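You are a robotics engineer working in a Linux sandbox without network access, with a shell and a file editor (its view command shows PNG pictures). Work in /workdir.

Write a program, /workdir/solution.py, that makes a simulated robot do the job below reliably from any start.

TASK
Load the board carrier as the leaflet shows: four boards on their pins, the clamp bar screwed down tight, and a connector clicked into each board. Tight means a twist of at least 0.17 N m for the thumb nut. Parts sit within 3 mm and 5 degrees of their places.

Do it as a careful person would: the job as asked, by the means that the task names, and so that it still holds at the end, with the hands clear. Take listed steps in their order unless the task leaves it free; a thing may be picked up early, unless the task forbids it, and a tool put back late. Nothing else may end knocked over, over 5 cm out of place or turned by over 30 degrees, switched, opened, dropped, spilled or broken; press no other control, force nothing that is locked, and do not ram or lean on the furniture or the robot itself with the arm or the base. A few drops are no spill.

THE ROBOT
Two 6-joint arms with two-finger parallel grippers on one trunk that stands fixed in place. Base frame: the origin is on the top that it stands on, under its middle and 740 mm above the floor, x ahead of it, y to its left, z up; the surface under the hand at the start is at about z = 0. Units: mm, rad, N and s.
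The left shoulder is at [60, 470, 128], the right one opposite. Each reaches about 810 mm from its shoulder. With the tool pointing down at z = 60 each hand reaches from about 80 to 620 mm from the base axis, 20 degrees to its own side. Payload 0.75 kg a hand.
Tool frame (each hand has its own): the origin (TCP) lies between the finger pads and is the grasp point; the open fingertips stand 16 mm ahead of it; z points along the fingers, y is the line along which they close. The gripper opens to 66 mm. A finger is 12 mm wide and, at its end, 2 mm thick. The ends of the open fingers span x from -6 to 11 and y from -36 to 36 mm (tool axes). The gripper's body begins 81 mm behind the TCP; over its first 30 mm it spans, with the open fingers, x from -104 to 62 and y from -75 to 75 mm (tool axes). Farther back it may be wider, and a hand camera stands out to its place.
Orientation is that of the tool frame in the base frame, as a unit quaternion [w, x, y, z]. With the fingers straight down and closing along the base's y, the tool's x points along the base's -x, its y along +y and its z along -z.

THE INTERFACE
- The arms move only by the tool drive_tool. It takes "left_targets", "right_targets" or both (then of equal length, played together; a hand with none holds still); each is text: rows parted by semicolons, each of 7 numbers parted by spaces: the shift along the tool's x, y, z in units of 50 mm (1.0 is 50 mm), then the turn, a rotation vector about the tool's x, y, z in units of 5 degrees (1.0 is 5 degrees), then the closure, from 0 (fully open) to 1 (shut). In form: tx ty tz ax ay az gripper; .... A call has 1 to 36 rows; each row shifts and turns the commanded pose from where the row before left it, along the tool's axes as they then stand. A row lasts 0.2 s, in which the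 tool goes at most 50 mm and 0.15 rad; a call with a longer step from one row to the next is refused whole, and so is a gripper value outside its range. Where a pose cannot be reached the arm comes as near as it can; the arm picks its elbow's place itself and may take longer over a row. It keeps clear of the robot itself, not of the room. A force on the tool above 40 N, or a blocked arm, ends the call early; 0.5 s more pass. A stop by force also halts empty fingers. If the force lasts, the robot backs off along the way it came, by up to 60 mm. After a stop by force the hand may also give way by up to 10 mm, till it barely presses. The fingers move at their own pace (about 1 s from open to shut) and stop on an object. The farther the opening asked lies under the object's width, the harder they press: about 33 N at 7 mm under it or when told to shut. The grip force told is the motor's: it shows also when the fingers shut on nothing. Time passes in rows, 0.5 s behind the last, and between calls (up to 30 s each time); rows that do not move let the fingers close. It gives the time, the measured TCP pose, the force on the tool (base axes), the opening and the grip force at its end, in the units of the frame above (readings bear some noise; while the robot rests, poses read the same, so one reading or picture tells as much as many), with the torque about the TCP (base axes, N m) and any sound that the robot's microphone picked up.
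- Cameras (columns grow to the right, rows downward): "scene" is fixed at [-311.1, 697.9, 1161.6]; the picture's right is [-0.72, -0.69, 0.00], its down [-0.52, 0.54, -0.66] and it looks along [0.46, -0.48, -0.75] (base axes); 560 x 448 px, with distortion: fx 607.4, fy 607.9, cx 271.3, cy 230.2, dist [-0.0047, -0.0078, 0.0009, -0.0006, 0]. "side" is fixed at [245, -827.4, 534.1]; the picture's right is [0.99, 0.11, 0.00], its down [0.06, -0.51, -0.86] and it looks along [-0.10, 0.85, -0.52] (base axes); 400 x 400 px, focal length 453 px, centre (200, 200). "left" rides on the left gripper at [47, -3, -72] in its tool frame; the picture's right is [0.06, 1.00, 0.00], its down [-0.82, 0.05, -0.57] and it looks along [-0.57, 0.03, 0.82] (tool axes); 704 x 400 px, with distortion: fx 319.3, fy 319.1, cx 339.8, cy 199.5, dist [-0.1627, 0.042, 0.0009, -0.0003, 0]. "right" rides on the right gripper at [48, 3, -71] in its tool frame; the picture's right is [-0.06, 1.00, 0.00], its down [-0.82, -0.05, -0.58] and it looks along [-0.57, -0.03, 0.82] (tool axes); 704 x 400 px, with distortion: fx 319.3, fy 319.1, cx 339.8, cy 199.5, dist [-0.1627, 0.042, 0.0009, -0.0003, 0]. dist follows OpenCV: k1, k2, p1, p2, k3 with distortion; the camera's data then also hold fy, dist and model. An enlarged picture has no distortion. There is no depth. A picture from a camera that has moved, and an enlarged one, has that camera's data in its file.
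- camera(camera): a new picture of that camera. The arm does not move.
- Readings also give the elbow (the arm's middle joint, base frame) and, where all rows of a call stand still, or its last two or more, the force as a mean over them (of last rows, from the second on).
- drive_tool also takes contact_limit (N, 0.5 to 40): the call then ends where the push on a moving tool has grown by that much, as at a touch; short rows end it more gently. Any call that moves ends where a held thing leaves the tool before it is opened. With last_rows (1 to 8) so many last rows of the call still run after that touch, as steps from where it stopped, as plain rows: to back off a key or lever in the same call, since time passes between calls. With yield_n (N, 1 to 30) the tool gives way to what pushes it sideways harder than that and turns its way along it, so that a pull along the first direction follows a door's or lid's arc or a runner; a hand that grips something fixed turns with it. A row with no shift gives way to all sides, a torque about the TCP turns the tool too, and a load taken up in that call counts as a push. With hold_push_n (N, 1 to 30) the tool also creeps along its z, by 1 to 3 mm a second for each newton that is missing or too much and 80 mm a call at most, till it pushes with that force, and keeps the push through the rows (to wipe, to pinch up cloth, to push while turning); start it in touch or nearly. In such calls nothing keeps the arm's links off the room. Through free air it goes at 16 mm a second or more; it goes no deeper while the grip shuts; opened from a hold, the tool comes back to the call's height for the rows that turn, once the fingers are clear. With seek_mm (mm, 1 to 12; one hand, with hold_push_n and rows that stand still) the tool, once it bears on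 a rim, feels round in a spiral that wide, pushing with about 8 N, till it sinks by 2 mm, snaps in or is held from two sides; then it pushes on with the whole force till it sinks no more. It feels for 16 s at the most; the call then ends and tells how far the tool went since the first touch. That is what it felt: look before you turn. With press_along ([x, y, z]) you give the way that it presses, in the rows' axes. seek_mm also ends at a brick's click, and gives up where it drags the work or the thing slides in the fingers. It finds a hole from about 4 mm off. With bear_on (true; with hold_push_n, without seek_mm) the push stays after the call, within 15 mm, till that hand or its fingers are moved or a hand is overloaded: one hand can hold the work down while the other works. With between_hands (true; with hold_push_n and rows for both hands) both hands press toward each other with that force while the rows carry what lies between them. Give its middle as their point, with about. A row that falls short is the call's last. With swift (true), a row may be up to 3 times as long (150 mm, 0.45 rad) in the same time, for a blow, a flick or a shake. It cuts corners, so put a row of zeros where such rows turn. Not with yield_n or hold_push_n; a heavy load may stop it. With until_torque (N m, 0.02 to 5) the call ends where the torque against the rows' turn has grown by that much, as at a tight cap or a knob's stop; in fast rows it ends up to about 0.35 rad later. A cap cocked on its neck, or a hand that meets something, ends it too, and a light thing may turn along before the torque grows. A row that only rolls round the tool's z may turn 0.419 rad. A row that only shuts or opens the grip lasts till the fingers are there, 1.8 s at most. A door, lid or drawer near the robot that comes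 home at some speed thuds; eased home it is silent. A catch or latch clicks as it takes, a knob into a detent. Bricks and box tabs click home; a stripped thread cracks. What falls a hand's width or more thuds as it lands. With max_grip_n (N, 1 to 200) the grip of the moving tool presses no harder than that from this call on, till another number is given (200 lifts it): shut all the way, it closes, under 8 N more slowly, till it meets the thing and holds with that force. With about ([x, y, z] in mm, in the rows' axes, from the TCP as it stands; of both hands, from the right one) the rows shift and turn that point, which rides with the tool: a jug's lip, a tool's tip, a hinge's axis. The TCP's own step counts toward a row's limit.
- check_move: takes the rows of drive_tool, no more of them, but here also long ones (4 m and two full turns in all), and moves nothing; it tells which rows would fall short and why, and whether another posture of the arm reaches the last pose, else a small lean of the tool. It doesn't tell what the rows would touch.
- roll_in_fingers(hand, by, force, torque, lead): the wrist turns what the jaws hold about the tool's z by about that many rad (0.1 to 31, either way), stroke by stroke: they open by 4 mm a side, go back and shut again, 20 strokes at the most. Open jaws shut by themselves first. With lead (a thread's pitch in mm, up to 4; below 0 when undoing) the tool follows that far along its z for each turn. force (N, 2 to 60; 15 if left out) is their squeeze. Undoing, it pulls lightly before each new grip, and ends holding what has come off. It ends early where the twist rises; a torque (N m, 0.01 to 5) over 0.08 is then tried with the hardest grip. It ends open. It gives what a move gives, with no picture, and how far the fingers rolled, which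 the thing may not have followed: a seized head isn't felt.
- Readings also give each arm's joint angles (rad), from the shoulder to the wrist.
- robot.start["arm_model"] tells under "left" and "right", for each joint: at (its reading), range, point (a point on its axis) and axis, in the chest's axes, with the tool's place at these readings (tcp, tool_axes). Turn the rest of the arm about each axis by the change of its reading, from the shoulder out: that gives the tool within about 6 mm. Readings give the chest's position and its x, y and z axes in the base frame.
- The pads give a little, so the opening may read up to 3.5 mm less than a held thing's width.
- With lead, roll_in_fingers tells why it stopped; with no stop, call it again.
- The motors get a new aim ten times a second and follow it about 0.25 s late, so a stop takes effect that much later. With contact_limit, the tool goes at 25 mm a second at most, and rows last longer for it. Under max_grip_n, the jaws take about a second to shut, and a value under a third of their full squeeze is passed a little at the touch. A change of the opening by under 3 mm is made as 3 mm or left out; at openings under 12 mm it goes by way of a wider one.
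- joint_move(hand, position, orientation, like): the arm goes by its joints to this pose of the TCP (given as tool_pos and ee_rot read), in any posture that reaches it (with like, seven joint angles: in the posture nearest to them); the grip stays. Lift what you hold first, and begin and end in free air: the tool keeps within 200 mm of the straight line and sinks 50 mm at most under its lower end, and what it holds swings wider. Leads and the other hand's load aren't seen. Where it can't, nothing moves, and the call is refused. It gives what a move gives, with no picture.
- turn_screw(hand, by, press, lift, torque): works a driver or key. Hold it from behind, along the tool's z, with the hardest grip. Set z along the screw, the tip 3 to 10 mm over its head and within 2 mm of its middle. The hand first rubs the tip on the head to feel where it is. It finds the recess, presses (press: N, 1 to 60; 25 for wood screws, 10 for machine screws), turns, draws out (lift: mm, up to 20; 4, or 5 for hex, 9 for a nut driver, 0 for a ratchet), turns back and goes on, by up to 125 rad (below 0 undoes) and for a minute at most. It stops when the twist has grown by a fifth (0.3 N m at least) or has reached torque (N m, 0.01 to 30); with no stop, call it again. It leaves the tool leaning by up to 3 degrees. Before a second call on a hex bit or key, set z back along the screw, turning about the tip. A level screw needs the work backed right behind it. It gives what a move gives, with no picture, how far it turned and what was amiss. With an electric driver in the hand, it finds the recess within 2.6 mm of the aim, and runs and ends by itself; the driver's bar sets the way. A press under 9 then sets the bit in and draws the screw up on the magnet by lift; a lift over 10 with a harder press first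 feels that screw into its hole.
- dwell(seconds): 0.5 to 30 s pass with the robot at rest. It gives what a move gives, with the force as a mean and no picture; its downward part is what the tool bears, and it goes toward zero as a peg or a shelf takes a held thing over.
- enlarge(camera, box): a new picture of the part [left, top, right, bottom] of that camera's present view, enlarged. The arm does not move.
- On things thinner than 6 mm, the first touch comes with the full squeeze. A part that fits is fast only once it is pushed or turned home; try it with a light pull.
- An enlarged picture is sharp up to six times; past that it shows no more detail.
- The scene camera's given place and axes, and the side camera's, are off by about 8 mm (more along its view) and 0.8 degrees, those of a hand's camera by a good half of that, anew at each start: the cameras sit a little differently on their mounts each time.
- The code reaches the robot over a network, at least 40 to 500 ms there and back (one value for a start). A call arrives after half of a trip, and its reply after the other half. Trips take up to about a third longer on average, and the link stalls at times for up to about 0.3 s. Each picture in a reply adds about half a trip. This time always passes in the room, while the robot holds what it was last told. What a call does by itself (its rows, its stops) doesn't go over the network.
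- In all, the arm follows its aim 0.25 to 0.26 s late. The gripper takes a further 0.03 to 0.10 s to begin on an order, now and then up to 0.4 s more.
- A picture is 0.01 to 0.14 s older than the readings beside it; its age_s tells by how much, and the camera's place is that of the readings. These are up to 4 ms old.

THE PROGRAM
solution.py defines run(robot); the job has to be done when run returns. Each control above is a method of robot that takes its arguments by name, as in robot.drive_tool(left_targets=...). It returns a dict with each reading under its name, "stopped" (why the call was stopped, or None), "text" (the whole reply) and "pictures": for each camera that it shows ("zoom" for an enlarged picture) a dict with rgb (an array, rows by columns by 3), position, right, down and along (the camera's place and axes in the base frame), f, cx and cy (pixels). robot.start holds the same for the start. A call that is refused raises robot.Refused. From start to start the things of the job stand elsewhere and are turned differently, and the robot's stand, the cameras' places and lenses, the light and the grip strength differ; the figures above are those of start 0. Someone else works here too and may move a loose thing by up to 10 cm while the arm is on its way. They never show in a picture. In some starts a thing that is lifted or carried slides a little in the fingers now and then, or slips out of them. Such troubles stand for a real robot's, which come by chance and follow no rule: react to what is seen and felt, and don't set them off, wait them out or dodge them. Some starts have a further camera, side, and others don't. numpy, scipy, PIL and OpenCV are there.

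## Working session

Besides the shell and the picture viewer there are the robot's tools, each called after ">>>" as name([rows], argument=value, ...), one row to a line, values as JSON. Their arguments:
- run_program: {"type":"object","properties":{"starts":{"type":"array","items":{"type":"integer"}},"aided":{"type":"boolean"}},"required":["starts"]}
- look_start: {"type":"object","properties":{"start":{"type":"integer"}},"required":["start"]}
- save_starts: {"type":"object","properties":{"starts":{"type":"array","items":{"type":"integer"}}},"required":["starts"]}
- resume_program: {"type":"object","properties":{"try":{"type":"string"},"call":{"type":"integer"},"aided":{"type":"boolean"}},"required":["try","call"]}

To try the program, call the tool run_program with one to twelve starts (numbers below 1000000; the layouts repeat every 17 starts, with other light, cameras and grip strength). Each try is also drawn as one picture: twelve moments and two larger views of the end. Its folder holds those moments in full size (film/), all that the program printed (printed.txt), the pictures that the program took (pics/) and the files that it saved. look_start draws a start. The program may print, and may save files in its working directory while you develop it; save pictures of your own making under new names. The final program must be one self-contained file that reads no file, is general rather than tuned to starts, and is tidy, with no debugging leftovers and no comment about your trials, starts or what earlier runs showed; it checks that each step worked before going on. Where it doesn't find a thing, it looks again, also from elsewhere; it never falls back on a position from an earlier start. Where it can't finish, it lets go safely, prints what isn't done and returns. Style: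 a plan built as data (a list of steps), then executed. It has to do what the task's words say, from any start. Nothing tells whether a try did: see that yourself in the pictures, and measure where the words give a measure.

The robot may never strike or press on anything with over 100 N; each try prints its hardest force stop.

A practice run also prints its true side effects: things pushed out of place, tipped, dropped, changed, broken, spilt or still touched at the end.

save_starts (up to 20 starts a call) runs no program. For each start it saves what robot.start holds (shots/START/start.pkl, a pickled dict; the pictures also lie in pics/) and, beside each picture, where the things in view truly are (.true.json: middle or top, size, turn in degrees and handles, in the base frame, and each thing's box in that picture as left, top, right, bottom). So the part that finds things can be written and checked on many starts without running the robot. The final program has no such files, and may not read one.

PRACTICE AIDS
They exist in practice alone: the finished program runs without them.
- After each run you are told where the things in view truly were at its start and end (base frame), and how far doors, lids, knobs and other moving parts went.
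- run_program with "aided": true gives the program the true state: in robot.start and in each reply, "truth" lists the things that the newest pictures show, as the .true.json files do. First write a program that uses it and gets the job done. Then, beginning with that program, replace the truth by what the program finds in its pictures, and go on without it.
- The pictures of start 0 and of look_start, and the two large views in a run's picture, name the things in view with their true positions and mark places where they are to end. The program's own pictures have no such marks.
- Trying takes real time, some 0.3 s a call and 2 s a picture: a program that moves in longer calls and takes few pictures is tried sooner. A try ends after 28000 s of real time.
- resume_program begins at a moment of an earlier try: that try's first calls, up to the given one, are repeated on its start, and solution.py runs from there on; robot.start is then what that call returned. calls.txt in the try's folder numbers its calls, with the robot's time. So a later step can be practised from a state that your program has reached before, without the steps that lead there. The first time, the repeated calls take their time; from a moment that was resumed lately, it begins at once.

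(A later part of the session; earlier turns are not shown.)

```bash
cd /workdir && cat src/d_parts.py src/e_kin.py src/f_hand.py
```

```text
# ---------------------------------------------------------------- the gripper and the parts

FULL_OPENING, FINGERTIP, WRIST_RANGE, TIPPED = 66.0, 16.0, 2.6, 32
PAD_TOP, SPACER_TOP, BAR_LEVEL, STUD_TOP = 32.1, 42.9, 42.5, 63.0
PADS = (-90, -30, 30, 90)
PINS = ((-18, -23), (18, -1))
STUDS = ((-132, 12), (132, 12))
SOCKET = (0, -14, 1.6)


def finger_corners(opening, side, grow=0.0):
    corners = np.array([[8.1, 0, 14.5], [-1.8, 0, 14.6], [8.1, 1.7, 14.5], [-1.8, 1.7, 14.6],
                        [20.1, 4.8, -40.8], [17.9, 24.9, -36.2], [-23.9, 6.3, -44.6], [-23.9, 26, -44.6]])
    corners += grow * np.sign(corners - [3, 1, 0])
    return (corners + [0, opening / 2, 0]) * [1, side, 1]


def knuckle_corners(opening, side):
    corners = np.vstack([rod(16, -50.7, (6, 11), (27, 11), sides=10)[:, [0, 2, 1]], block((-25, 15), (4, 27), (-81, -44))])
    return (corners + [0, opening / 2, 0]) * [1, side, 1]


def finger_outline(opening):
    """The edges of the fingers that stand out against the bench in the hand's own camera."""
    shape, facing = Shape(), np.array([0.6, 0, -0.8])
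    for side in (-1, 1):
        c = finger_corners(opening, side)
        shape.rows = np.vstack([shape.rows] + [edge_rows(c[a], c[b], facing, facing, 1.0)
                                               for a, b in ((2, 5), (0, 1), (0, 2), (1, 6))])
    return shape


def finger_screen(opening):
    """What the fingers hide from the hand's own camera."""
    return Shape([solid for side in (-1, 1)
                  for solid in (finger_corners(opening, side, 0.6), knuckle_corners(opening, side))], step=100)


def gripper_bulk(opening):
    """The room that a gripper takes, with its camera and wrist."""
    tips = [(block((-6, 9), (0, 2), (15, 16)) + [0, opening / 2, 0]) * [1, side, 1] for side in (-1, 1)]
    fingers = [np.vstack([finger_corners(opening, side), tip]) for side, tip in zip((-1, 1), tips)]
    body = [block((-104, 62), (-75, 75), (-115, -81)), block((-115, 70), (-60, 60), (-215, -115)),
            block((25, 70), (-24, 24), (-90, -60))] + [knuckle_corners(opening, side) for side in (-1, 1)]
    return Shape(fingers, step=4) + Shape(body, step=10)


def robot_bulk():
    """The trunk and the feet of the arms."""
    pole = np.vstack([ring(0, 0, 60, 42, 8), ring(-150, 0, 500, 42, 8)])
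    feet = [rod(60, y, (0, r), (z, r), sides=8) for y in (-470, 470) for z, r in ((25, 120), (170, 70))]
    return Shape([rod(0, 0, (0, 60), (45, 60), sides=12), pole] + feet, step=12)


def leaflet_bulk(half_width):
    """A standing leaflet, with room to spare; the middle of its front foot is the origin, x points back."""
    section = ((-8, 0), (205, 0), (92, 278), (110, 278))
    return Shape([np.array([[x, y, z] for x, z in section for y in (-half_width, half_width)], float)], step=12)


class Kind:
    """What is known of a kind of part: its edges, the room it takes and how it may be held.

    A grip is the point between the pads, the axis along which they close, the width there and
    how far ahead of the TCP that point lies. The part looks the same after each of its turns.
    It lies at its level over the bench. Let down onto its seat, it meets it at the height of its entry,
    and under the height called lodged it has found its way in. While it is carried it may hang low by its sag.
    It counts as found where a picture shows the share of its edges called likeness.
    Its falls are the ways in which it can lie tipped over, as turns about its x and y in degrees.
    """

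    def __init__(self, name, shape, bulk, grips=(), turns=(0,), level=0.0, entry=0.0, lodged=0.0, sag=4.0,
                 likeness=0.45, falls=()):
        self.name, self.shape, self.bulk = name, shape, Shape(bulk, step=4)
        self.grips, self.turns, self.level = grips, turns, level
        self.entry, self.lodged, self.sag, self.likeness = entry, lodged, sag, likeness
        self.outline = 0.6 * shape.edges(np.array([100, 100, 300.0]))[:, 6].sum()
        self.lies = [self.laid(spin(np.radians([*fall, 0])), np.zeros(3)) for fall in ((0, 0), *falls)]

    def laid(self, turn, place):
        """The pose in which a part with that attitude stands round a place and rests on its level."""
        corners = self.bulk.corners @ turn.T
        return pose(place - np.r_[(corners.min(0) + corners.max(0))[:2] / 2, corners[:, 2].min()], turn=turn)


def make_carrier():
    plate = [block((-150, 150), (-55, 55), (2, 8), 0.9), block((-150, 150), (-55, 55), (8, 24), 1.4)]
    pads = [block((x - 20.55, x + 20.55), (-25.55, 23.55), (23.2, PAD_TOP), 0.8) for x in PADS]
    pins = [rod(x + a, b, (PAD_TOP, 1.5), (34.9, 1.5), (37.1, 0.7), sides=16) for x in PADS for a, b in PINS]
    spacers = [rod(x, y, (24, 6), (SPACER_TOP - 0.8, 6), (SPACER_TOP, 5.2)) for x, y in STUDS]
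    studs = [rod(x, y, (SPACER_TOP, 3.05), (61.5, 3.05), (STUD_TOP, 2)) for x, y in STUDS]
    shape = Shape(plate + pads + pins + spacers + studs, [ring(x, -40, 24, 5) for x in (-135, 135)], 1.5)
    bulk = [block((-150, 150), (-55, 55), (0, 24))]
    bulk += [block((x - 20.5, x + 20.5), (-25.5, 23.5), (24, PAD_TOP)) for x in PADS]
    bulk += [rod(x, y, (24, r), (z, r), sides=8) for x, y in STUDS for z, r in ((SPACER_TOP, 6), (STUD_TOP, 3.2))]
    return Kind("carrier", shape, bulk)


def make_board():
    plate, can = block((-22, 22), (-27, 27), (0, 1.65)), block((-13, 13), (4, 20), (1, 10.65), 0.6)
    walls = [block(x, y, (1.65, 5.6)) for x, y in (
        ((-14.4, -12.3), (-22.4, -5.6)), ((12.3, 14.4), (-22.4, -5.6)), ((-14.4, 14.4), (-7.7, -5.6)),
        ((-14.4, 3), (-22.4, -20.3)), ((7.2, 14.4), (-22.4, -20.3)))]
    chips = [block((-19.6, -13.6), (8, 16), (1.65, 2.35)), block((15.5, 19.5), (11, 17), (1.65, 2.3))]
    holes = [ring(x, y, 1.65, r) for x, y in PINS for r in (1.9, 2.95)]
    bulk = [plate, block((-13, 13), (4, 20), (0, 10.7)), block((-14.4, 14.4), (-22.4, -5.6), (0, 5.6))]
    grips = [((0, -8, 0.8), 0, 44, 10.5), ((0, 0, 0.8), 1, 54, 10.5), ((0, 12, 8), 0, 26, 11.5)]
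    return Kind("board", Shape([plate, can] + walls + chips, holes, 1.0), bulk, grips,
                level=12, entry=5, lodged=2, sag=22)


def make_bar():
    body = block((-145, 145), (-8, 8), (2, 10))
    shape = Shape([body], [ring(x, 0, 10, 3.5) for x, _ in STUDS], 1.5)
    return Kind("bar", shape, [body], [((0, 0, 6), 1, 16, 8), ((0, 0, 6), 1, 16, 11.5)], (0, 180), level=12,
                entry=STUD_TOP - 2 - BAR_LEVEL, lodged=5.5, sag=22, likeness=0.72)


def make_nut():
    body, collar = rod(0, 0, (4, 12.25), (14, 12.25), sides=48), rod(0, 0, (0, 7), (4, 7))
    shape = Shape([body, collar], [ring(0, 0, 14, 3.27), ring(0, 0, 0, 3.27)[::-1]], 1.0)
    bulk = [rod(0, 0, (0, 7), (4, 12), (14, 12), sides=12)]
    return Kind("nut", shape, bulk, [((0, 0, 9), 1, 24, 10.5)], range(0, 360, 30), entry=STUD_TOP - 10 - BAR_LEVEL,
                lodged=8, falls=((180, 0), (90, 0), (39, 0)))


def make_connector():
    body, key = block((-12, 12), (-6, 6), (0, 14), 0.8), block((3.5, 6.5), (-8.3, -5.5), (0.1, 4.7))
    flex, head = block((-10.5, -0.5), (-0.1, 0.1), (13, 32)), block((-10.5, -0.5), (-1.75, 1.75), (31.3, 37.8))
    plates = block((-12.1, 12.1), (-5.6, 5.6), (0.3, 5.8))
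    bulk = [block((-12, 12), (-6, 6), (0, 14)), key, block((-10.5, -0.5), (-2, 2), (14, 38))]
    grips = [((0, 0, 10), 1, 12, 11.5), ((0, 0, 10), 0, 24, 11.5)]
    return Kind("connector", Shape([body, key, flex, head, plates], step=0.7), bulk, grips, entry=4, lodged=2.6,
                falls=((-90, 0), (100, 0), (0, -92), (0, 90), (0, 118)))


CARRIER, BOARD, BAR, NUT, CONNECTOR = make_carrier(), make_board(), make_bar(), make_nut(), make_connector()


class Thing:
    """A part and where it is: on the bench, or at a pose of its own on the carrier or in a hand.

    It is fitted once it is in its final seat, and askew after it has slipped or was left lying badly.
    """

    def __init__(self, kind, T):
        self.kind, self.fitted, self.askew = kind, False, False
        self.put(T)

    def put(self, T, parent=None):
        self.parent, self.local = parent, T if parent is None else inverse(parent.T) @ T

    @property
    def T(self):
        return self.local if self.parent is None else self.parent.T @ self.local

    @property
    def corners(self):
        return apply(self.T, self.kind.bulk.corners)

    @property
    def tipped(self):
        return bool(self.kind.lies[1:]) and tilt_of(self.T) > TIPPED

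# ---------------------------------------------------------------- kinematics

class Linkage:
    """An arm's six joints, rebuilt at zero angles from the robot's own description."""

    def __init__(self, start, hand):
        model = start["arm_model"][hand]
        used = [j for j, axis in enumerate(model["axis"]) if norm(axis) > 0.5]
        self.used, self.limits = used, np.array(model["range"])[used]
        points, axes, at = (np.array(model[key], float)[used] for key in ("point", "axis", "at"))
        self.sense = np.sign(axes[0, 2])
        self.base = points[1] + [0, 0, start["chest position"][2]]
        upper = spin(-axes[1] * at[1]) @ (points[2] - points[1])
        outward = spin([0, 0, self.sense * at[0]])[:, 0]
        self.upper = np.array([upper @ outward, 0, upper[2]])
        self.fore = norm(points[4] - points[2])
        self.tool = norm(np.array(model["tcp"]) - points[4])
        self.crook = np.arctan2(self.upper[0], self.upper[2])

    def frames(self, q):
        """Places and axes of the joints, and the tool's pose."""
        R, at, points, axes = np.eye(3), self.base, [], []
        roll, pitch = np.array([0, 0, self.sense]), np.array([0, 1.0, 0])
        links = (None, self.upper, [0, 0, self.fore], None, None, [0, 0, self.tool])
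        for angle, axis, link in zip(q, (roll, pitch, pitch, roll, pitch, roll), links):
            points.append(at)
            axes.append(R @ axis)
            R = R @ spin(axis * angle)
            at = at if link is None else at + R @ link
        return np.array(points), np.array(axes), pose(at, turn=R)

    def forward(self, q):
        return self.frames(q)[2]

    def jacobian(self, q, point=None):
        points, axes, T = self.frames(q)
        return np.vstack([np.cross(axes, (T[:3, 3] if point is None else point) - points).T, axes.T])

    def solve(self, T):
        """The elbow-up angles for a tool pose, or None where it is beyond reach."""
        wrist = T[:3, 3] - self.tool * T[:3, 2] - self.base
        upper, span = norm(self.upper), norm(wrist)
        fold = (span ** 2 - upper ** 2 - self.fore ** 2) / (2 * upper * self.fore)
        if abs(fold) > 1:
            return None
        fold = np.arccos(fold)
        heading = np.arctan2(wrist[1], wrist[0])
        lean = np.arctan2(norm(wrist[:2]), wrist[2]) - np.arctan2(self.fore * np.sin(fold),
                                                                  upper + self.fore * np.cos(fold))
        W = (spin([0, 0, heading]) @ spin([0, lean + fold, 0])).T @ T[:3, :3]
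        return np.array([self.sense * heading, lean - self.crook, fold + self.crook,
                         self.sense * np.arctan2(W[1, 2], W[0, 2]), np.arccos(np.clip(W[2, 2], -1, 1)),
                         self.sense * np.arctan2(W[2, 1], -W[2, 0])])



# ---------------------------------------------------------------- a hand and its camera

class Hand:
    """One arm. Its poses are true ones: the readings, mended by the joints' offsets and the tool's skew."""

    def __init__(self, robot, name):
        self.robot, self.name, self.linkage = robot, name, Linkage(robot.start, name)
        self.offsets, self.skew, self.closure = np.zeros(6), np.zeros(3), 0.0
        self.drift, self.clicks = np.zeros(6), 0
        self.read(robot.start)
        self.aim, self.aim_known = self.linkage.forward(self.angles), False
        self.plain = View(robot.start["pictures"][name])
        self.told_mount = self.mount = inverse(self.aim) @ self.plain.told

    def read(self, reply):
        """Take in the readings; the tool's place is told more finely than the angles, and sharpens them."""
        angles = np.array(reply[self.name + "_joint angles"])[self.linkage.used]
        J = self.linkage.jacobian(angles)[:3]
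        miss = reply[self.name + "_tool_pos"] - self.linkage.forward(angles)[:3, 3]
        self.angles = angles + np.linalg.solve(J.T @ J + 2e4 * np.eye(6), J.T @ miss)
        self.opening, self.reply = reply[self.name + "_opening"], reply
        self.clicks += any(sound in str(reply.get("heard")) for sound in ("snap", "click"))

    def forward(self, angles):
        return self.linkage.forward(angles + self.offsets) @ pose(turn=spin(self.skew))

    @property
    def T(self):
        return self.forward(self.angles)

    @property
    def push(self):
        """The force with which the tool bears down, friction and all."""
        return self.reply[self.name + "_wrist_force"][2]

    @property
    def torque(self):
        """The torque that holds the tool back from turning clockwise, friction and all."""
        return self.reply[self.name + "_wrist_torque"][2]

    @property
    def wound(self):
        """How far the last joint is turned clockwise, seen along the fingers."""
        return self.linkage.sense * self.angles[5]

    @property
    def reach(self):
        return norm((self.T[:3, 3] - self.linkage.base)[:2])

    @property
    def softness(self):
        """About how many mm the arm gives for each newton from below; a short arm is stiff."""
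        return (self.reach / 590) ** 2

    def solve(self, T, fold=0.3):
        """The readings at which the tool has this pose, or None; the elbow keeps at least that fold."""
        angles = self.linkage.solve(T @ pose(turn=spin(-self.skew)))
        if angles is not None:
            angles = angles - self.offsets
            angles[5] = np.radians(wrap(np.degrees(angles[5])))
            room = np.minimum(angles - self.linkage.limits[:, 0], self.linkage.limits[:, 1] - angles)
            if room.min() > 0.08 and angles[2] > self.linkage.crook + fold and angles[4] > 0.3:
                return angles
        return None

    def drawn_in(self, T, fold=0.3):
        """The pose, moved toward the shoulder as far as is needed to reach it."""
        while self.solve(T, fold) is None and norm((self.linkage.base - T[:3, 3])[:2]) > 300:
            T = pose((self.linkage.base - T[:3, 3]) * [0.02, 0.02, 0]) @ T
        return T

    def angles_for(self, T):
        angles = self.solve(T, 0.15)
        if angles is None:
            raise Setback(f"the {self.name} hand does not reach there")
        return angles

    def play(self, aims, **options):
        """Run through commanded poses, one row each."""
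        for first in range(0, len(aims), 36):
            rows = []
            for aim in aims[first:first + 36]:
                step, self.aim = untwist(inverse(self.aim) @ aim), aim
                rows.append(" ".join(f"{v:.6f}" for v in (*step[:3] / 50, *np.degrees(step[3:]) / 5, self.closure)))
            self.read(self.robot.drive_tool(**{self.name + "_targets": "; ".join(rows)}, **options))
            lag = apart(self.linkage.forward(self.angles), self.aim)
            if self.reply["stopped"] or "hold_push_n" in options or norm(lag[:3]) > 45 or norm(lag[3:]) > 0.15:
                self.forget_aim()
                if self.reply["stopped"] and not options:
                    raise Setback(f"the {self.name} hand was stopped: {self.reply['stopped']}")
                return

    def forget_aim(self):
        self.aim, self.aim_known = self.linkage.forward(self.angles), False

    def renew_aim(self):
        """After a call that chose its own way, set the commanded pose outright."""
        if not self.aim_known:
            self.aim = raised(self.linkage.forward(self.angles), 3)
            x, y, z, w = Rotation.from_matrix(self.aim[:3, :3]).as_quat()
            try:
                self.read(self.robot.joint_move(hand=self.name, position=list(self.aim[:3, 3]),
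                                                orientation=[w, x, y, z], like=self.reply[self.name + "_joint angles"]))
                self.aim_known = True
            except self.robot.Refused:
                self.forget_aim()

    def shift(self, by, step=3.0, turn=(0, 0, 0), **options):
        """Move the commanded pose in short rows."""
        count = max(1, int(np.ceil(max(norm(by) / step, norm(turn) / 0.05))))
        aims = [nudged(self.aim, np.r_[by, turn] * (k + 1) / count) for k in range(count)]
        if self.linkage.solve(aims[-1]) is None:
            raise Setback(f"the {self.name} hand does not reach there")
        self.play(aims, **options)

    def roll(self, angle, step=0.41, **options):
        """Roll the tool clockwise about its own axis; gives how far it got."""
        count, before = max(1, int(np.ceil(abs(angle) / step))), self.wound
        self.play([self.aim @ pose(yaw=np.degrees(angle) * k / count) for k in range(1, count + 1)], **options)
        return self.wound - before

    def press(self, newtons):
        """Push straight down with that force."""
        self.play([self.aim] * 3, hold_push_n=newtons, press_along=[float(v) for v in -self.aim[2, :3]])

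    def seek(self):
        """Feel round, bearing lightly on a rim, till the held part sinks in."""
        self.ease()
        self.play([self.aim] * 2, hold_push_n=6, seek_mm=3, press_along=[float(v) for v in -self.aim[2, :3]])

    def ease(self):
        """Take the push off without lifting, so that the hand does not drop when it opens."""
        start = self.T
        for _ in range(10):
            if self.push < 3 or apart(start, self.T)[2] > 1.5:
                break
            self.shift(np.clip(0.65 * self.push * self.softness, 1, 9) * UP)

    def open_to(self, opening, **options):
        self.closure = float(np.clip(1 - opening / FULL_OPENING, 0, 1))
        self.play([self.aim], **options)

    def release(self, opening):
        """Slacken the arm before the fingers open, lest it spring aside and leave one of them against the part."""
        self.ease()
        self.renew_aim()
        held = self.T
        self.step_to(held, 0)
        print('      slack', apart(held, self.T)[:3].round(1), end='')  # DEV
        self.open_to(opening)
        print(' opened', apart(held, self.T)[:3].round(1))  # DEV
        if norm(self.miss(held)[:2]) > 1.2:
            self.step_to(held, 0)

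    def bearing(self, point):
        return np.degrees(np.arctan2(*(point - self.linkage.base)[1::-1]))

    def across(self, T):
        """The bearing square to a pose's x that lies nearer to the arm's own."""
        return min((yaw_of(T) - 90, yaw_of(T) + 90), key=lambda yaw: abs(wrap(yaw - self.bearing(T[:3, 3]))))

    def miss(self, goal, point=(0, 0, 0)):
        return apply(goal, point) - apply(self.T, point)

    def rise(self, mm, step=4.0):
        """Lift the tool by about that much, whatever friction holds it back; straight up, if the arm reaches there."""
        goal = self.drawn_in(raised(self.T, mm), 0.22)
        self.shift(self.miss(goal) + 4 * UP, step)
        for _ in range(3):
            if self.miss(goal)[2] > 2:
                self.shift((self.miss(goal)[2] + 1) * UP, step)

    def draw_up(self, mm):
        """Lift the tool along a straight line in short steps, as is needed to get off pins and studs."""
        if mm > 0:
            self.ease()
            self.renew_aim()
            start = self.T
            for height in np.arange(4, mm + 4, 4):
                self.step_to(raised(start, height), 0.3)

    def step_to(self, T, learn=1.0):
        """Go to a nearby pose, allowing for each joint's sag and for the play that friction gives it.

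        A joint that is to stay is aimed at the middle of its play. What is missed mends the sag.
        """
        wanted = self.angles_for(T)
        play = np.array([2, 0.028 * self.reach, 6, 3, 3.5, 2.5]) / 1000
        sag = np.array([0, -0.038 * self.reach, -6.5, 0, 0, 0]) / 1000 + self.drift
        way = np.clip((wanted - self.angles) / np.maximum(0.25 * play, 0.0015), -1, 1)
        step = apart(self.aim, self.linkage.forward(wanted + sag + way * play))
        self.shift(step[:3], 5.0, step[3:])
        self.drift += learn * np.array([0.25, 0.5, 0.5, 0.25, 0.25, 0.25]) * np.clip(wanted - self.angles, -0.012, 0.012)

    def glide(self, goal, within, over=1.5, points=((0, 0, 10),), tries=12):
        """Bring the tool down onto a goal in ever shorter steps, till the given points of it are near enough."""
        self.renew_aim()
        for _ in range(tries):
            miss = self.miss(goal, points)
            aside, above = norm(miss[:, :2], 1).max(), -miss[:, 2].mean()
            if aside < within and -1.5 < above < over:
                return True
            on_course = aside < max(within, 0.3 * above)
            self.step_to(raised(goal, (0.25 if on_course else 0.6) * above * (above > 4)))
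        return aside < within + 1 and abs(above) < over + 1.5

    def snap(self, around=None, margin=3.0):
        """A picture from the hand's camera, enlarged round the given points if there are any."""
        if around is None:
            picture = self.robot.camera(camera=self.name)["pictures"][self.name]
        else:
            self.plain.camera = self.T @ self.mount
            pixels = self.plain.project(around)
            grow = margin * self.plain.focal[0] / max(self.plain.depth(around).min(), 40)
            low, high = pixels.min(0) - grow, pixels.max(0) + grow
            half = np.maximum((high - low) / 2, self.plain.size / 12)
            middle = np.clip((low + high) / 2, self.plain.size / 12, self.plain.size * 11 / 12)
            box = np.r_[np.maximum(middle - half, 0), np.minimum(middle + half, self.plain.size)]
            picture = self.robot.enlarge(camera=self.name, box=[int(v) for v in box])["pictures"]["zoom"]
        view = View(picture)
        view.hand, view.opening, view.angles = self, self.opening, self.angles
        self.locate(view)
        return view

    def locate(self, view):
        """Give a picture the camera pose that the present offsets and mount imply."""
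        view.tool = self.forward(view.angles)
        view.camera = view.tool @ self.mount
        view.screen = view.fingers = finger_screen(view.opening).moved(view.tool)

    def find_mount(self, views):
        """Find how the camera sits on the hand from where the open fingers show."""
        outline, fits = finger_outline(FULL_OPENING), []
        for view in views:
            view.camera, view.screen = self.told_mount, Shape()
            guesses = [pose(self.told_mount[:3, 2] * mm) for mm in sorted(range(-18, 19, 3), key=abs)]
            fits.append(best_fit(view, outline, guesses, spread(8, 0.5), 18, 0.4))
        best = max(fit.found for fit in fits)
        if best < 0.6:
            raise Setback(f"the {self.name} camera does not show the fingers")
        error = np.median([untwist(fit.T) for fit in fits if fit.found > best - 0.1], axis=0)
        self.mount = inverse(twist(error)) @ self.told_mount
```

```bash
cd /workdir && cat src/g_bench.py src/h_map.py
```

```text
# ---------------------------------------------------------------- the bench: what stands where, and ways through it

def attitude(T):
    """A tool pose's lean from straight down, as a level rotation vector, and its yaw in degrees."""
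    axis = np.cross(-UP, T[:3, 2])
    lean = axis * np.arctan2(norm(axis), -T[2, 2]) / max(norm(axis), 1e-9)
    return lean, yaw_of(spin(-lean) @ T[:3, :3] @ DOWNWARD)


def pointing(xyz, yaw=0.0, pitch=0.0):
    """A tool pose with the fingers down; with a pitch they point back, against the camera's look."""
    return pose(xyz, turn=spin(np.radians(yaw) * UP) @ spin([0, np.radians(pitch), 0]) @ DOWNWARD)


def way_through(places, start, goal, winding):
    """Tool poses, a row apart, through the places; the tool turns between the second and the last but one."""
    (lean0, yaw0), (lean1, yaw1) = attitude(start), attitude(goal)
    sweep = wrap(yaw1 - yaw0) + winding
    turn = np.radians(abs(sweep)) + norm(lean1 - lean0)
    shares = np.r_[0, np.linspace(0, 1, len(places) - 2), 1]
    way = []
    for a, b, share0, share1 in zip(places, places[1:], shares, shares[1:]):
        count = int(np.ceil(max(norm(b - a) / 18, (share1 - share0) * turn / 0.1) - 0.01))
        for part in (np.arange(count) + 1) / max(count, 1):
            share = share0 + part * (share1 - share0)
            lean, yaw = lean0 + share * (lean1 - lean0), yaw0 + share * sweep
            way.append(pose(a + part * (b - a), turn=spin(lean) @ spin(np.radians(yaw) * UP) @ DOWNWARD))
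    return way or [goal]


class Bench:
    """The hands, the parts and the fixtures, as far as they are known."""

    def __init__(self, robot):
        self.robot, self.hands = robot, [Hand(robot, "left"), Hand(robot, "right")]
        self.things, self.carrier, self.map = [], Thing(CARRIER, pose()), None
        self.robot_bulk, self.leaflets = robot_bulk(), leaflet_bulk(900).moved(pose((410, 0, 0)))
        self.grippers, self.mishaps = {}, collections.Counter()

    def other(self, hand):
        return self.hands[hand is self.hands[0]]

    def load(self, hand):
        return next((thing for thing in self.things if thing.parent is hand), None)

    def gripper(self, opening):
        opening = round(opening)
        if opening not in self.grippers:
            shape = gripper_bulk(opening)
            self.grippers[opening] = shape, Bulk(shape)
        return self.grippers[opening]

    def room(self, without=(), hand=None):
        """All that stands in the way: fixtures and parts and, for a given hand, the other one."""
        shape = self.robot_bulk + self.leaflets
        for thing in self.things:
            if thing not in without:
                shape += thing.kind.bulk.moved(thing.T)
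        if hand:
            shape += self.gripper(FULL_OPENING)[0].moved(self.other(hand).T)
        return Bulk(shape)

    def is_free(self, place, mm):
        """Whether nothing known stands within so many mm of a place on the bench."""
        return self.room().distance(np.array([[*place[:2], z] for z in (5, 13, 20)]), mm) >= mm

    @staticmethod
    def gap(room, body, T, most):
        return min(room.gap(body, T, most), apply(T, body.points)[:, 2].min())

    def route(self, hand, goal):
        """A way to the goal within reach and clear of everything: as low and as straight as may be."""
        start, load = hand.T, self.load(hand)
        shape, body = self.gripper(hand.opening)
        if load:
            sagged = inverse(start) @ raised(load.T, -load.kind.sag)
            body = Bulk(shape + load.kind.bulk.moved(load.local) + load.kind.bulk.moved(sagged))
        room = self.room([load], hand)
        ends = [(T[:3, 3], self.gap(room, body, T, 15) - 2) for T in (start, goal)]
        base, floor = hand.linkage.base, max(start[2, 3], goal[2, 3])

        def passable(way, clearance):
            angles = hand.angles
            for T in way:
                before, angles = angles, hand.solve(T, 0.2)
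                if angles is None or np.abs(angles - before).max() > 0.8:
                    return False
            return all(self.gap(room, body, T, 15) >= min(clearance, *(gap + 0.2 * norm((T[:3, 3] - place)[:2])
                                                                        for place, gap in ends)) for T in way)

        if norm(apart(start, goal)[:2]) > 45:
            floor = max(floor, 90)
        heights = [floor] + [z for z in (90, 120, 160, 210, 260, 320) if z > floor + 10]
        for clearance, height in itertools.product((13, 6), heights):
            a, b = (hand.drawn_in(raised(T, height - T[2, 3]))[:3, 3] for T in (start, goal))
            middle = (a + b) / 2
            outward = np.r_[(middle - base)[:2], 0] / norm((middle - base)[:2])
            inner = np.r_[base[:2], height] + 330 * outward
            for between, winding in itertools.product(([], [inner], [inner, inner]), (0, 360, -360)):
                way = way_through([start[:3, 3], a, *between, b, goal[:3, 3]], start, goal, winding)
                if passable(way, clearance):
                    return way
        raise NoWay(f"no clear way for the {hand.name} hand")

    def travel(self, hand, goal, beside=False):
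        """Take a hand to the goal; the other one makes room first, unless the two are to work side by side."""
        other, side = self.other(hand), np.sign(hand.linkage.base[1])
        if not beside and -side * other.T[1, 3] < 200 + max(0.0, 120 - side * goal[1, 3]):
            self.travel(other, self.rest(other), True)
        hand.renew_aim()
        aims = [hand.linkage.forward(hand.angles_for(T)) for T in self.route(hand, goal)]
        hand.play(aims + aims[-1:])

    def viewpoints(self, hand, point, distance, bearing=None, slants=(30, 42, 18, 52), beside=False):
        """Tool poses from which the hand's camera looks at the point, the handiest first."""
        bearing = hand.bearing(point) if bearing is None else bearing
        room, fixtures = self.room([self.load(hand)], hand if beside else None), self.robot_bulk + self.leaflets
        for turn, slant in itertools.product((0, -30, 30, -60, 60, -90, 90, -130, 130, 180), slants):
            T = pointing((0, 0, 0), bearing + turn, 20 - slant)
            eye = point - distance * T[:3, :3] @ [-np.sin(np.radians(20)), 0, np.cos(np.radians(20))]
            T[:3, 3] = eye - T[:3, :3] @ hand.mount[:3, 3]
            if (hand.solve(T, 0.45) is not None and self.gap(room, self.gripper(hand.opening)[1], T, 30) >= 30
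                    and not fixtures.hides(eye, np.array([point + 30 * UP]))[0]):
                yield T

    def visit(self, hand, goals, beside=False):
        """Take the hand to the first of the goals that it finds a way to."""
        for goal in itertools.islice(goals, 6):
            try:
                return self.travel(hand, goal, beside)
            except NoWay:
                continue
        raise NoWay(f"the {hand.name} hand finds no place to look from")

    def look_at(self, T, long, swing=0):
        """Bring the nearer hand's camera to bear on a pose, for a long part from its side; gives that hand."""
        place = T[:3, 3] + 10 * UP
        for hand in sorted(self.hands, key=lambda hand: norm(place - hand.linkage.base)):
            bearing = hand.across(T) if long else hand.bearing(place)
            with contextlib.suppress(NoWay):
                self.visit(hand, self.viewpoints(hand, place, 330 if long else 230, bearing + swing))
                if hand.closure > 0:
                    hand.open_to(FULL_OPENING)
                return hand
        raise NoWay("neither hand finds a place to look from")

    def sight(self, view, thing, guesses, doubt, reach_mm, grain_mm=0.7, normal=UP, keep=4):
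        """Fit a part, with any boards on it, to a picture; edges that the fingers or other parts hide are left out."""
        shape, other_hand = thing.kind.shape, self.other(view.hand)
        view.screen = view.fingers + self.gripper(other_hand.opening)[0].moved(other_hand.T)
        for other in self.things:
            if other.parent is thing and other.kind is BOARD and not other.askew:
                shape += BOARD.shape.moved(other.local)
            elif other is not thing:
                view.screen += other.kind.bulk.moved(other.T)
        return best_fit(view, shape, guesses, doubt, reach_mm, grain_mm, keep, normal)

    @staticmethod
    def rest(hand):
        return pointing((270, 0.9 * hand.linkage.base[1], 220))


# ---------------------------------------------------------------- a map of the bench, and patterns in it

CELL, MAP_X, MAP_Y = 2.0, (-20, 660), (-720, 720)


def map_points(cells, level=0.0):
    """Base-frame points of map cells given as (column, row)."""
    cells = np.asarray(cells, float)
    return np.stack([MAP_X[0] + CELL * cells[..., 1], MAP_Y[0] + CELL * cells[..., 0],
                     np.full(cells.shape[:-1], level)], -1)


def map_cells(points):
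    return (np.asarray(points, float)[..., 1::-1] - [MAP_Y[0], MAP_X[0]]) / CELL


def ramp(values, zero, one):
    return np.clip((values - zero) / (one - zero), 0, 1).astype(np.float32)


def best_apart(rated, count, mm):
    """The best of some (score, pose) pairs that lie at least so far from each other."""
    kept = []
    for score, T in sorted(rated, key=lambda item: -item[0]):
        if len(kept) < count and all(norm(apart(T, other)[:2]) > mm for _, other in kept):
            kept.append((score, T))
    return kept


class Map:
    """Pictures laid flat on a level over the bench, with colours taken against the bench's own blue.

    Glare hides dark and green things from some places only, so these count if any steep view shows them.
    """

    def __init__(self, views, level):
        points = map_points(np.dstack(np.meshgrid(*(np.arange((b - a) / CELL) for a, b in (MAP_Y, MAP_X)))), level)
        self.dark, self.green, self.pale, self.foreign, merit = np.zeros((5, *points.shape[:2]), np.float32)
        for view in views:
            coarse = view.shows(points[::3, ::3].reshape(-1, 3), 2.5).reshape(points[::3, ::3].shape[:2])
            shown = cv2.erode(coarse.astype(np.uint8), np.ones((3, 3), np.uint8)).repeat(3, 0).repeat(3, 1)
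            shown = shown[:len(points), :points.shape[1]] > 0
            tint = np.log(view.sample(view.rgb, view.project(points)) + 10)
            bare = shown & (tint[..., 2] - tint[..., 0] > 0.15) & (tint[..., 2] > 4.2)
            if bare.sum() < 200:
                continue
            red, green, blue = np.moveaxis(tint - np.median(tint[bare], 0), 2, 0)
            warm, dark = ramp(red - blue, 0.06, 0.22), ramp(green, -0.35, -0.8)
            distance = norm(points - view.eye, 2)
            steepness = shown * (view.eye[2] - level) / distance
            best = steepness / distance ** 2 > merit
            merit = np.maximum(merit, steepness / distance ** 2)
            self.pale[best], self.foreign[best] = (warm * (1 - dark))[best], np.maximum(warm, dark)[best]
            steep = ramp(steepness, 0.55, 0.7)
            self.dark = np.maximum(self.dark, steep * np.maximum(dark, warm * ramp(green, -0.05, -0.35)))
            self.green = np.maximum(self.green, steep * ramp(np.minimum(green - red + 0.3, green - blue), 0.1, 0.25)
                                    * ramp(green - (red + blue) / 2, 0.03, 0.12))
        self.shown = (merit > 0).astype(np.float32)

    def is_bare(self, place, mm):
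        """Whether the bench showed bare all round a place."""
        (left, top), (right, bottom) = (map_cells(place + side * mm).astype(int) for side in (-1, 1))
        return np.maximum(self.foreign, 1 - self.shown)[top:bottom, left:right].mean() < 0.04

    def matches(self, layer, rate, yaws, count, mm):
        """Poses where a pattern suits a layer best; rate judges it by the means over boxes in its own axes."""
        rated, stack = [], np.dstack([layer * self.shown, self.shown])
        for yaw in yaws:
            corners = apply(pose(yaw=-yaw), [[x, y, 0] for x in MAP_X for y in MAP_Y])
            frame = pose(yaw=yaw) @ pose(corners.min(0))
            origin, right, down = map_cells(apply(frame, CELL * np.array([[0, 0, 0], [1, 0, 0], [0, 1, 0]])))
            size = (np.ptp(corners, axis=0)[:2] / CELL).astype(int)
            flat = cv2.warpAffine(stack, np.c_[right - origin, down - origin, origin], size,
                                  flags=cv2.INTER_LINEAR | cv2.WARP_INVERSE_MAP)

            def mean(xs, ys, unseen=0.5):
                box = [max(1, round(np.ptp(span) / CELL)) for span in (xs, ys)]
                sums = cv2.blur(flat, box, borderType=cv2.BORDER_CONSTANT)
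                means = (sums[..., 0] + 0.03 * unseen) / (sums[..., 1] + 0.03)
                return np.roll(means, [-round(np.mean(span) / CELL) for span in (ys, xs)], (0, 1))

            score = rate(mean) * (flat[..., 1] > 0.5)
            for _ in range(count):
                row, column = np.unravel_index(score.argmax(), score.shape)
                rated.append((float(score[row, column]), frame @ pose((CELL * column, CELL * row, 0))))
                cv2.circle(score, (int(column), int(row)), int(mm / CELL), -1, -1)
        return best_apart(rated, count, mm)

    def carriers(self):
        """A dark frame with no dark round it."""
        def rate(mean):
            sides = [mean((-150, 150), s * np.array([34, 54])) - mean((-150, 150), s * np.array([58, 78]))
                     + mean(s * np.array([120, 148]), (-54, 54)) - mean(s * np.array([154, 178]), (-54, 54))
                     for s in (-1, 1)]
            return (sides[0] + sides[1] + np.minimum(*sides)) / 6
        return self.matches(self.dark, rate, range(0, 180, 5), 3, 80)

    def bars(self):
        """A long pale strip, paler than what lies on either side and beyond its ends."""
        def rate(mean):
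            ends = sum(mean(s * np.array([115, 143]), (-6, 6)) - np.maximum.reduce(
                [mean(s * np.array([120, 146]), (11, 21)), mean(s * np.array([120, 146]), (-21, -11)),
                 mean(s * np.array([151, 165]), (-8, 8))]) for s in (-1, 1))
            return (ends + 3 * mean((-143, 143), (-6, 6)) - 3 * np.minimum(
                mean((-143, 143), (24, 34)), mean((-143, 143), (-34, -24)))) / 5
        return self.matches(self.pale, rate, range(0, 180, 3), 3, 40)

    def leaflets(self):
        """The foot of a wide sheet, with bare bench before and beside it."""
        def rate(mean):
            foot = [mean((2, 24), span, 0.7) - mean((-20, -2), span, 0.2) for span in ((-205, -70), (-70, 70), (70, 205))]
            sides = sum(mean((4, 50), s * np.array([185, 208]), 0.7) - mean((4, 50), s * np.array([220, 245]), 0.2)
                        for s in (-1, 1))
            return (sum(foot) + sides + mean((20, 90), (-200, 200), 0.7)) / 6
        return self.matches(self.pale, rate, range(-24, 25, 2), 2, 380)

    def boards(self):
        """Green patches of a board's size."""
        def rate(mean):
            return 2 * mean((-26, 26), (-26, 26), 0) - 1.5 * mean((-38, 38), (-38, 38), 0)
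        return self.matches(self.green, rate, (0, 30, 60), 7, 45)

    def small_parts(self):
        """Spots of a nut's or a connector's size, with mostly bare bench round them."""
        def rate(mean):
            around = np.sort([mean(s * np.array([19, 27]), (-10, 10), 0.3) for s in (-1, 1)]
                             + [mean((-10, 10), s * np.array([19, 27]), 0.3) for s in (-1, 1)], 0)
            return mean((-8, 8), (-8, 8), 0) - 0.5 * around[2] - 0.3 * around[3] - 0.5 * around[1]
        return self.matches(self.foreign, rate, (0, 45), 20, 26)
```

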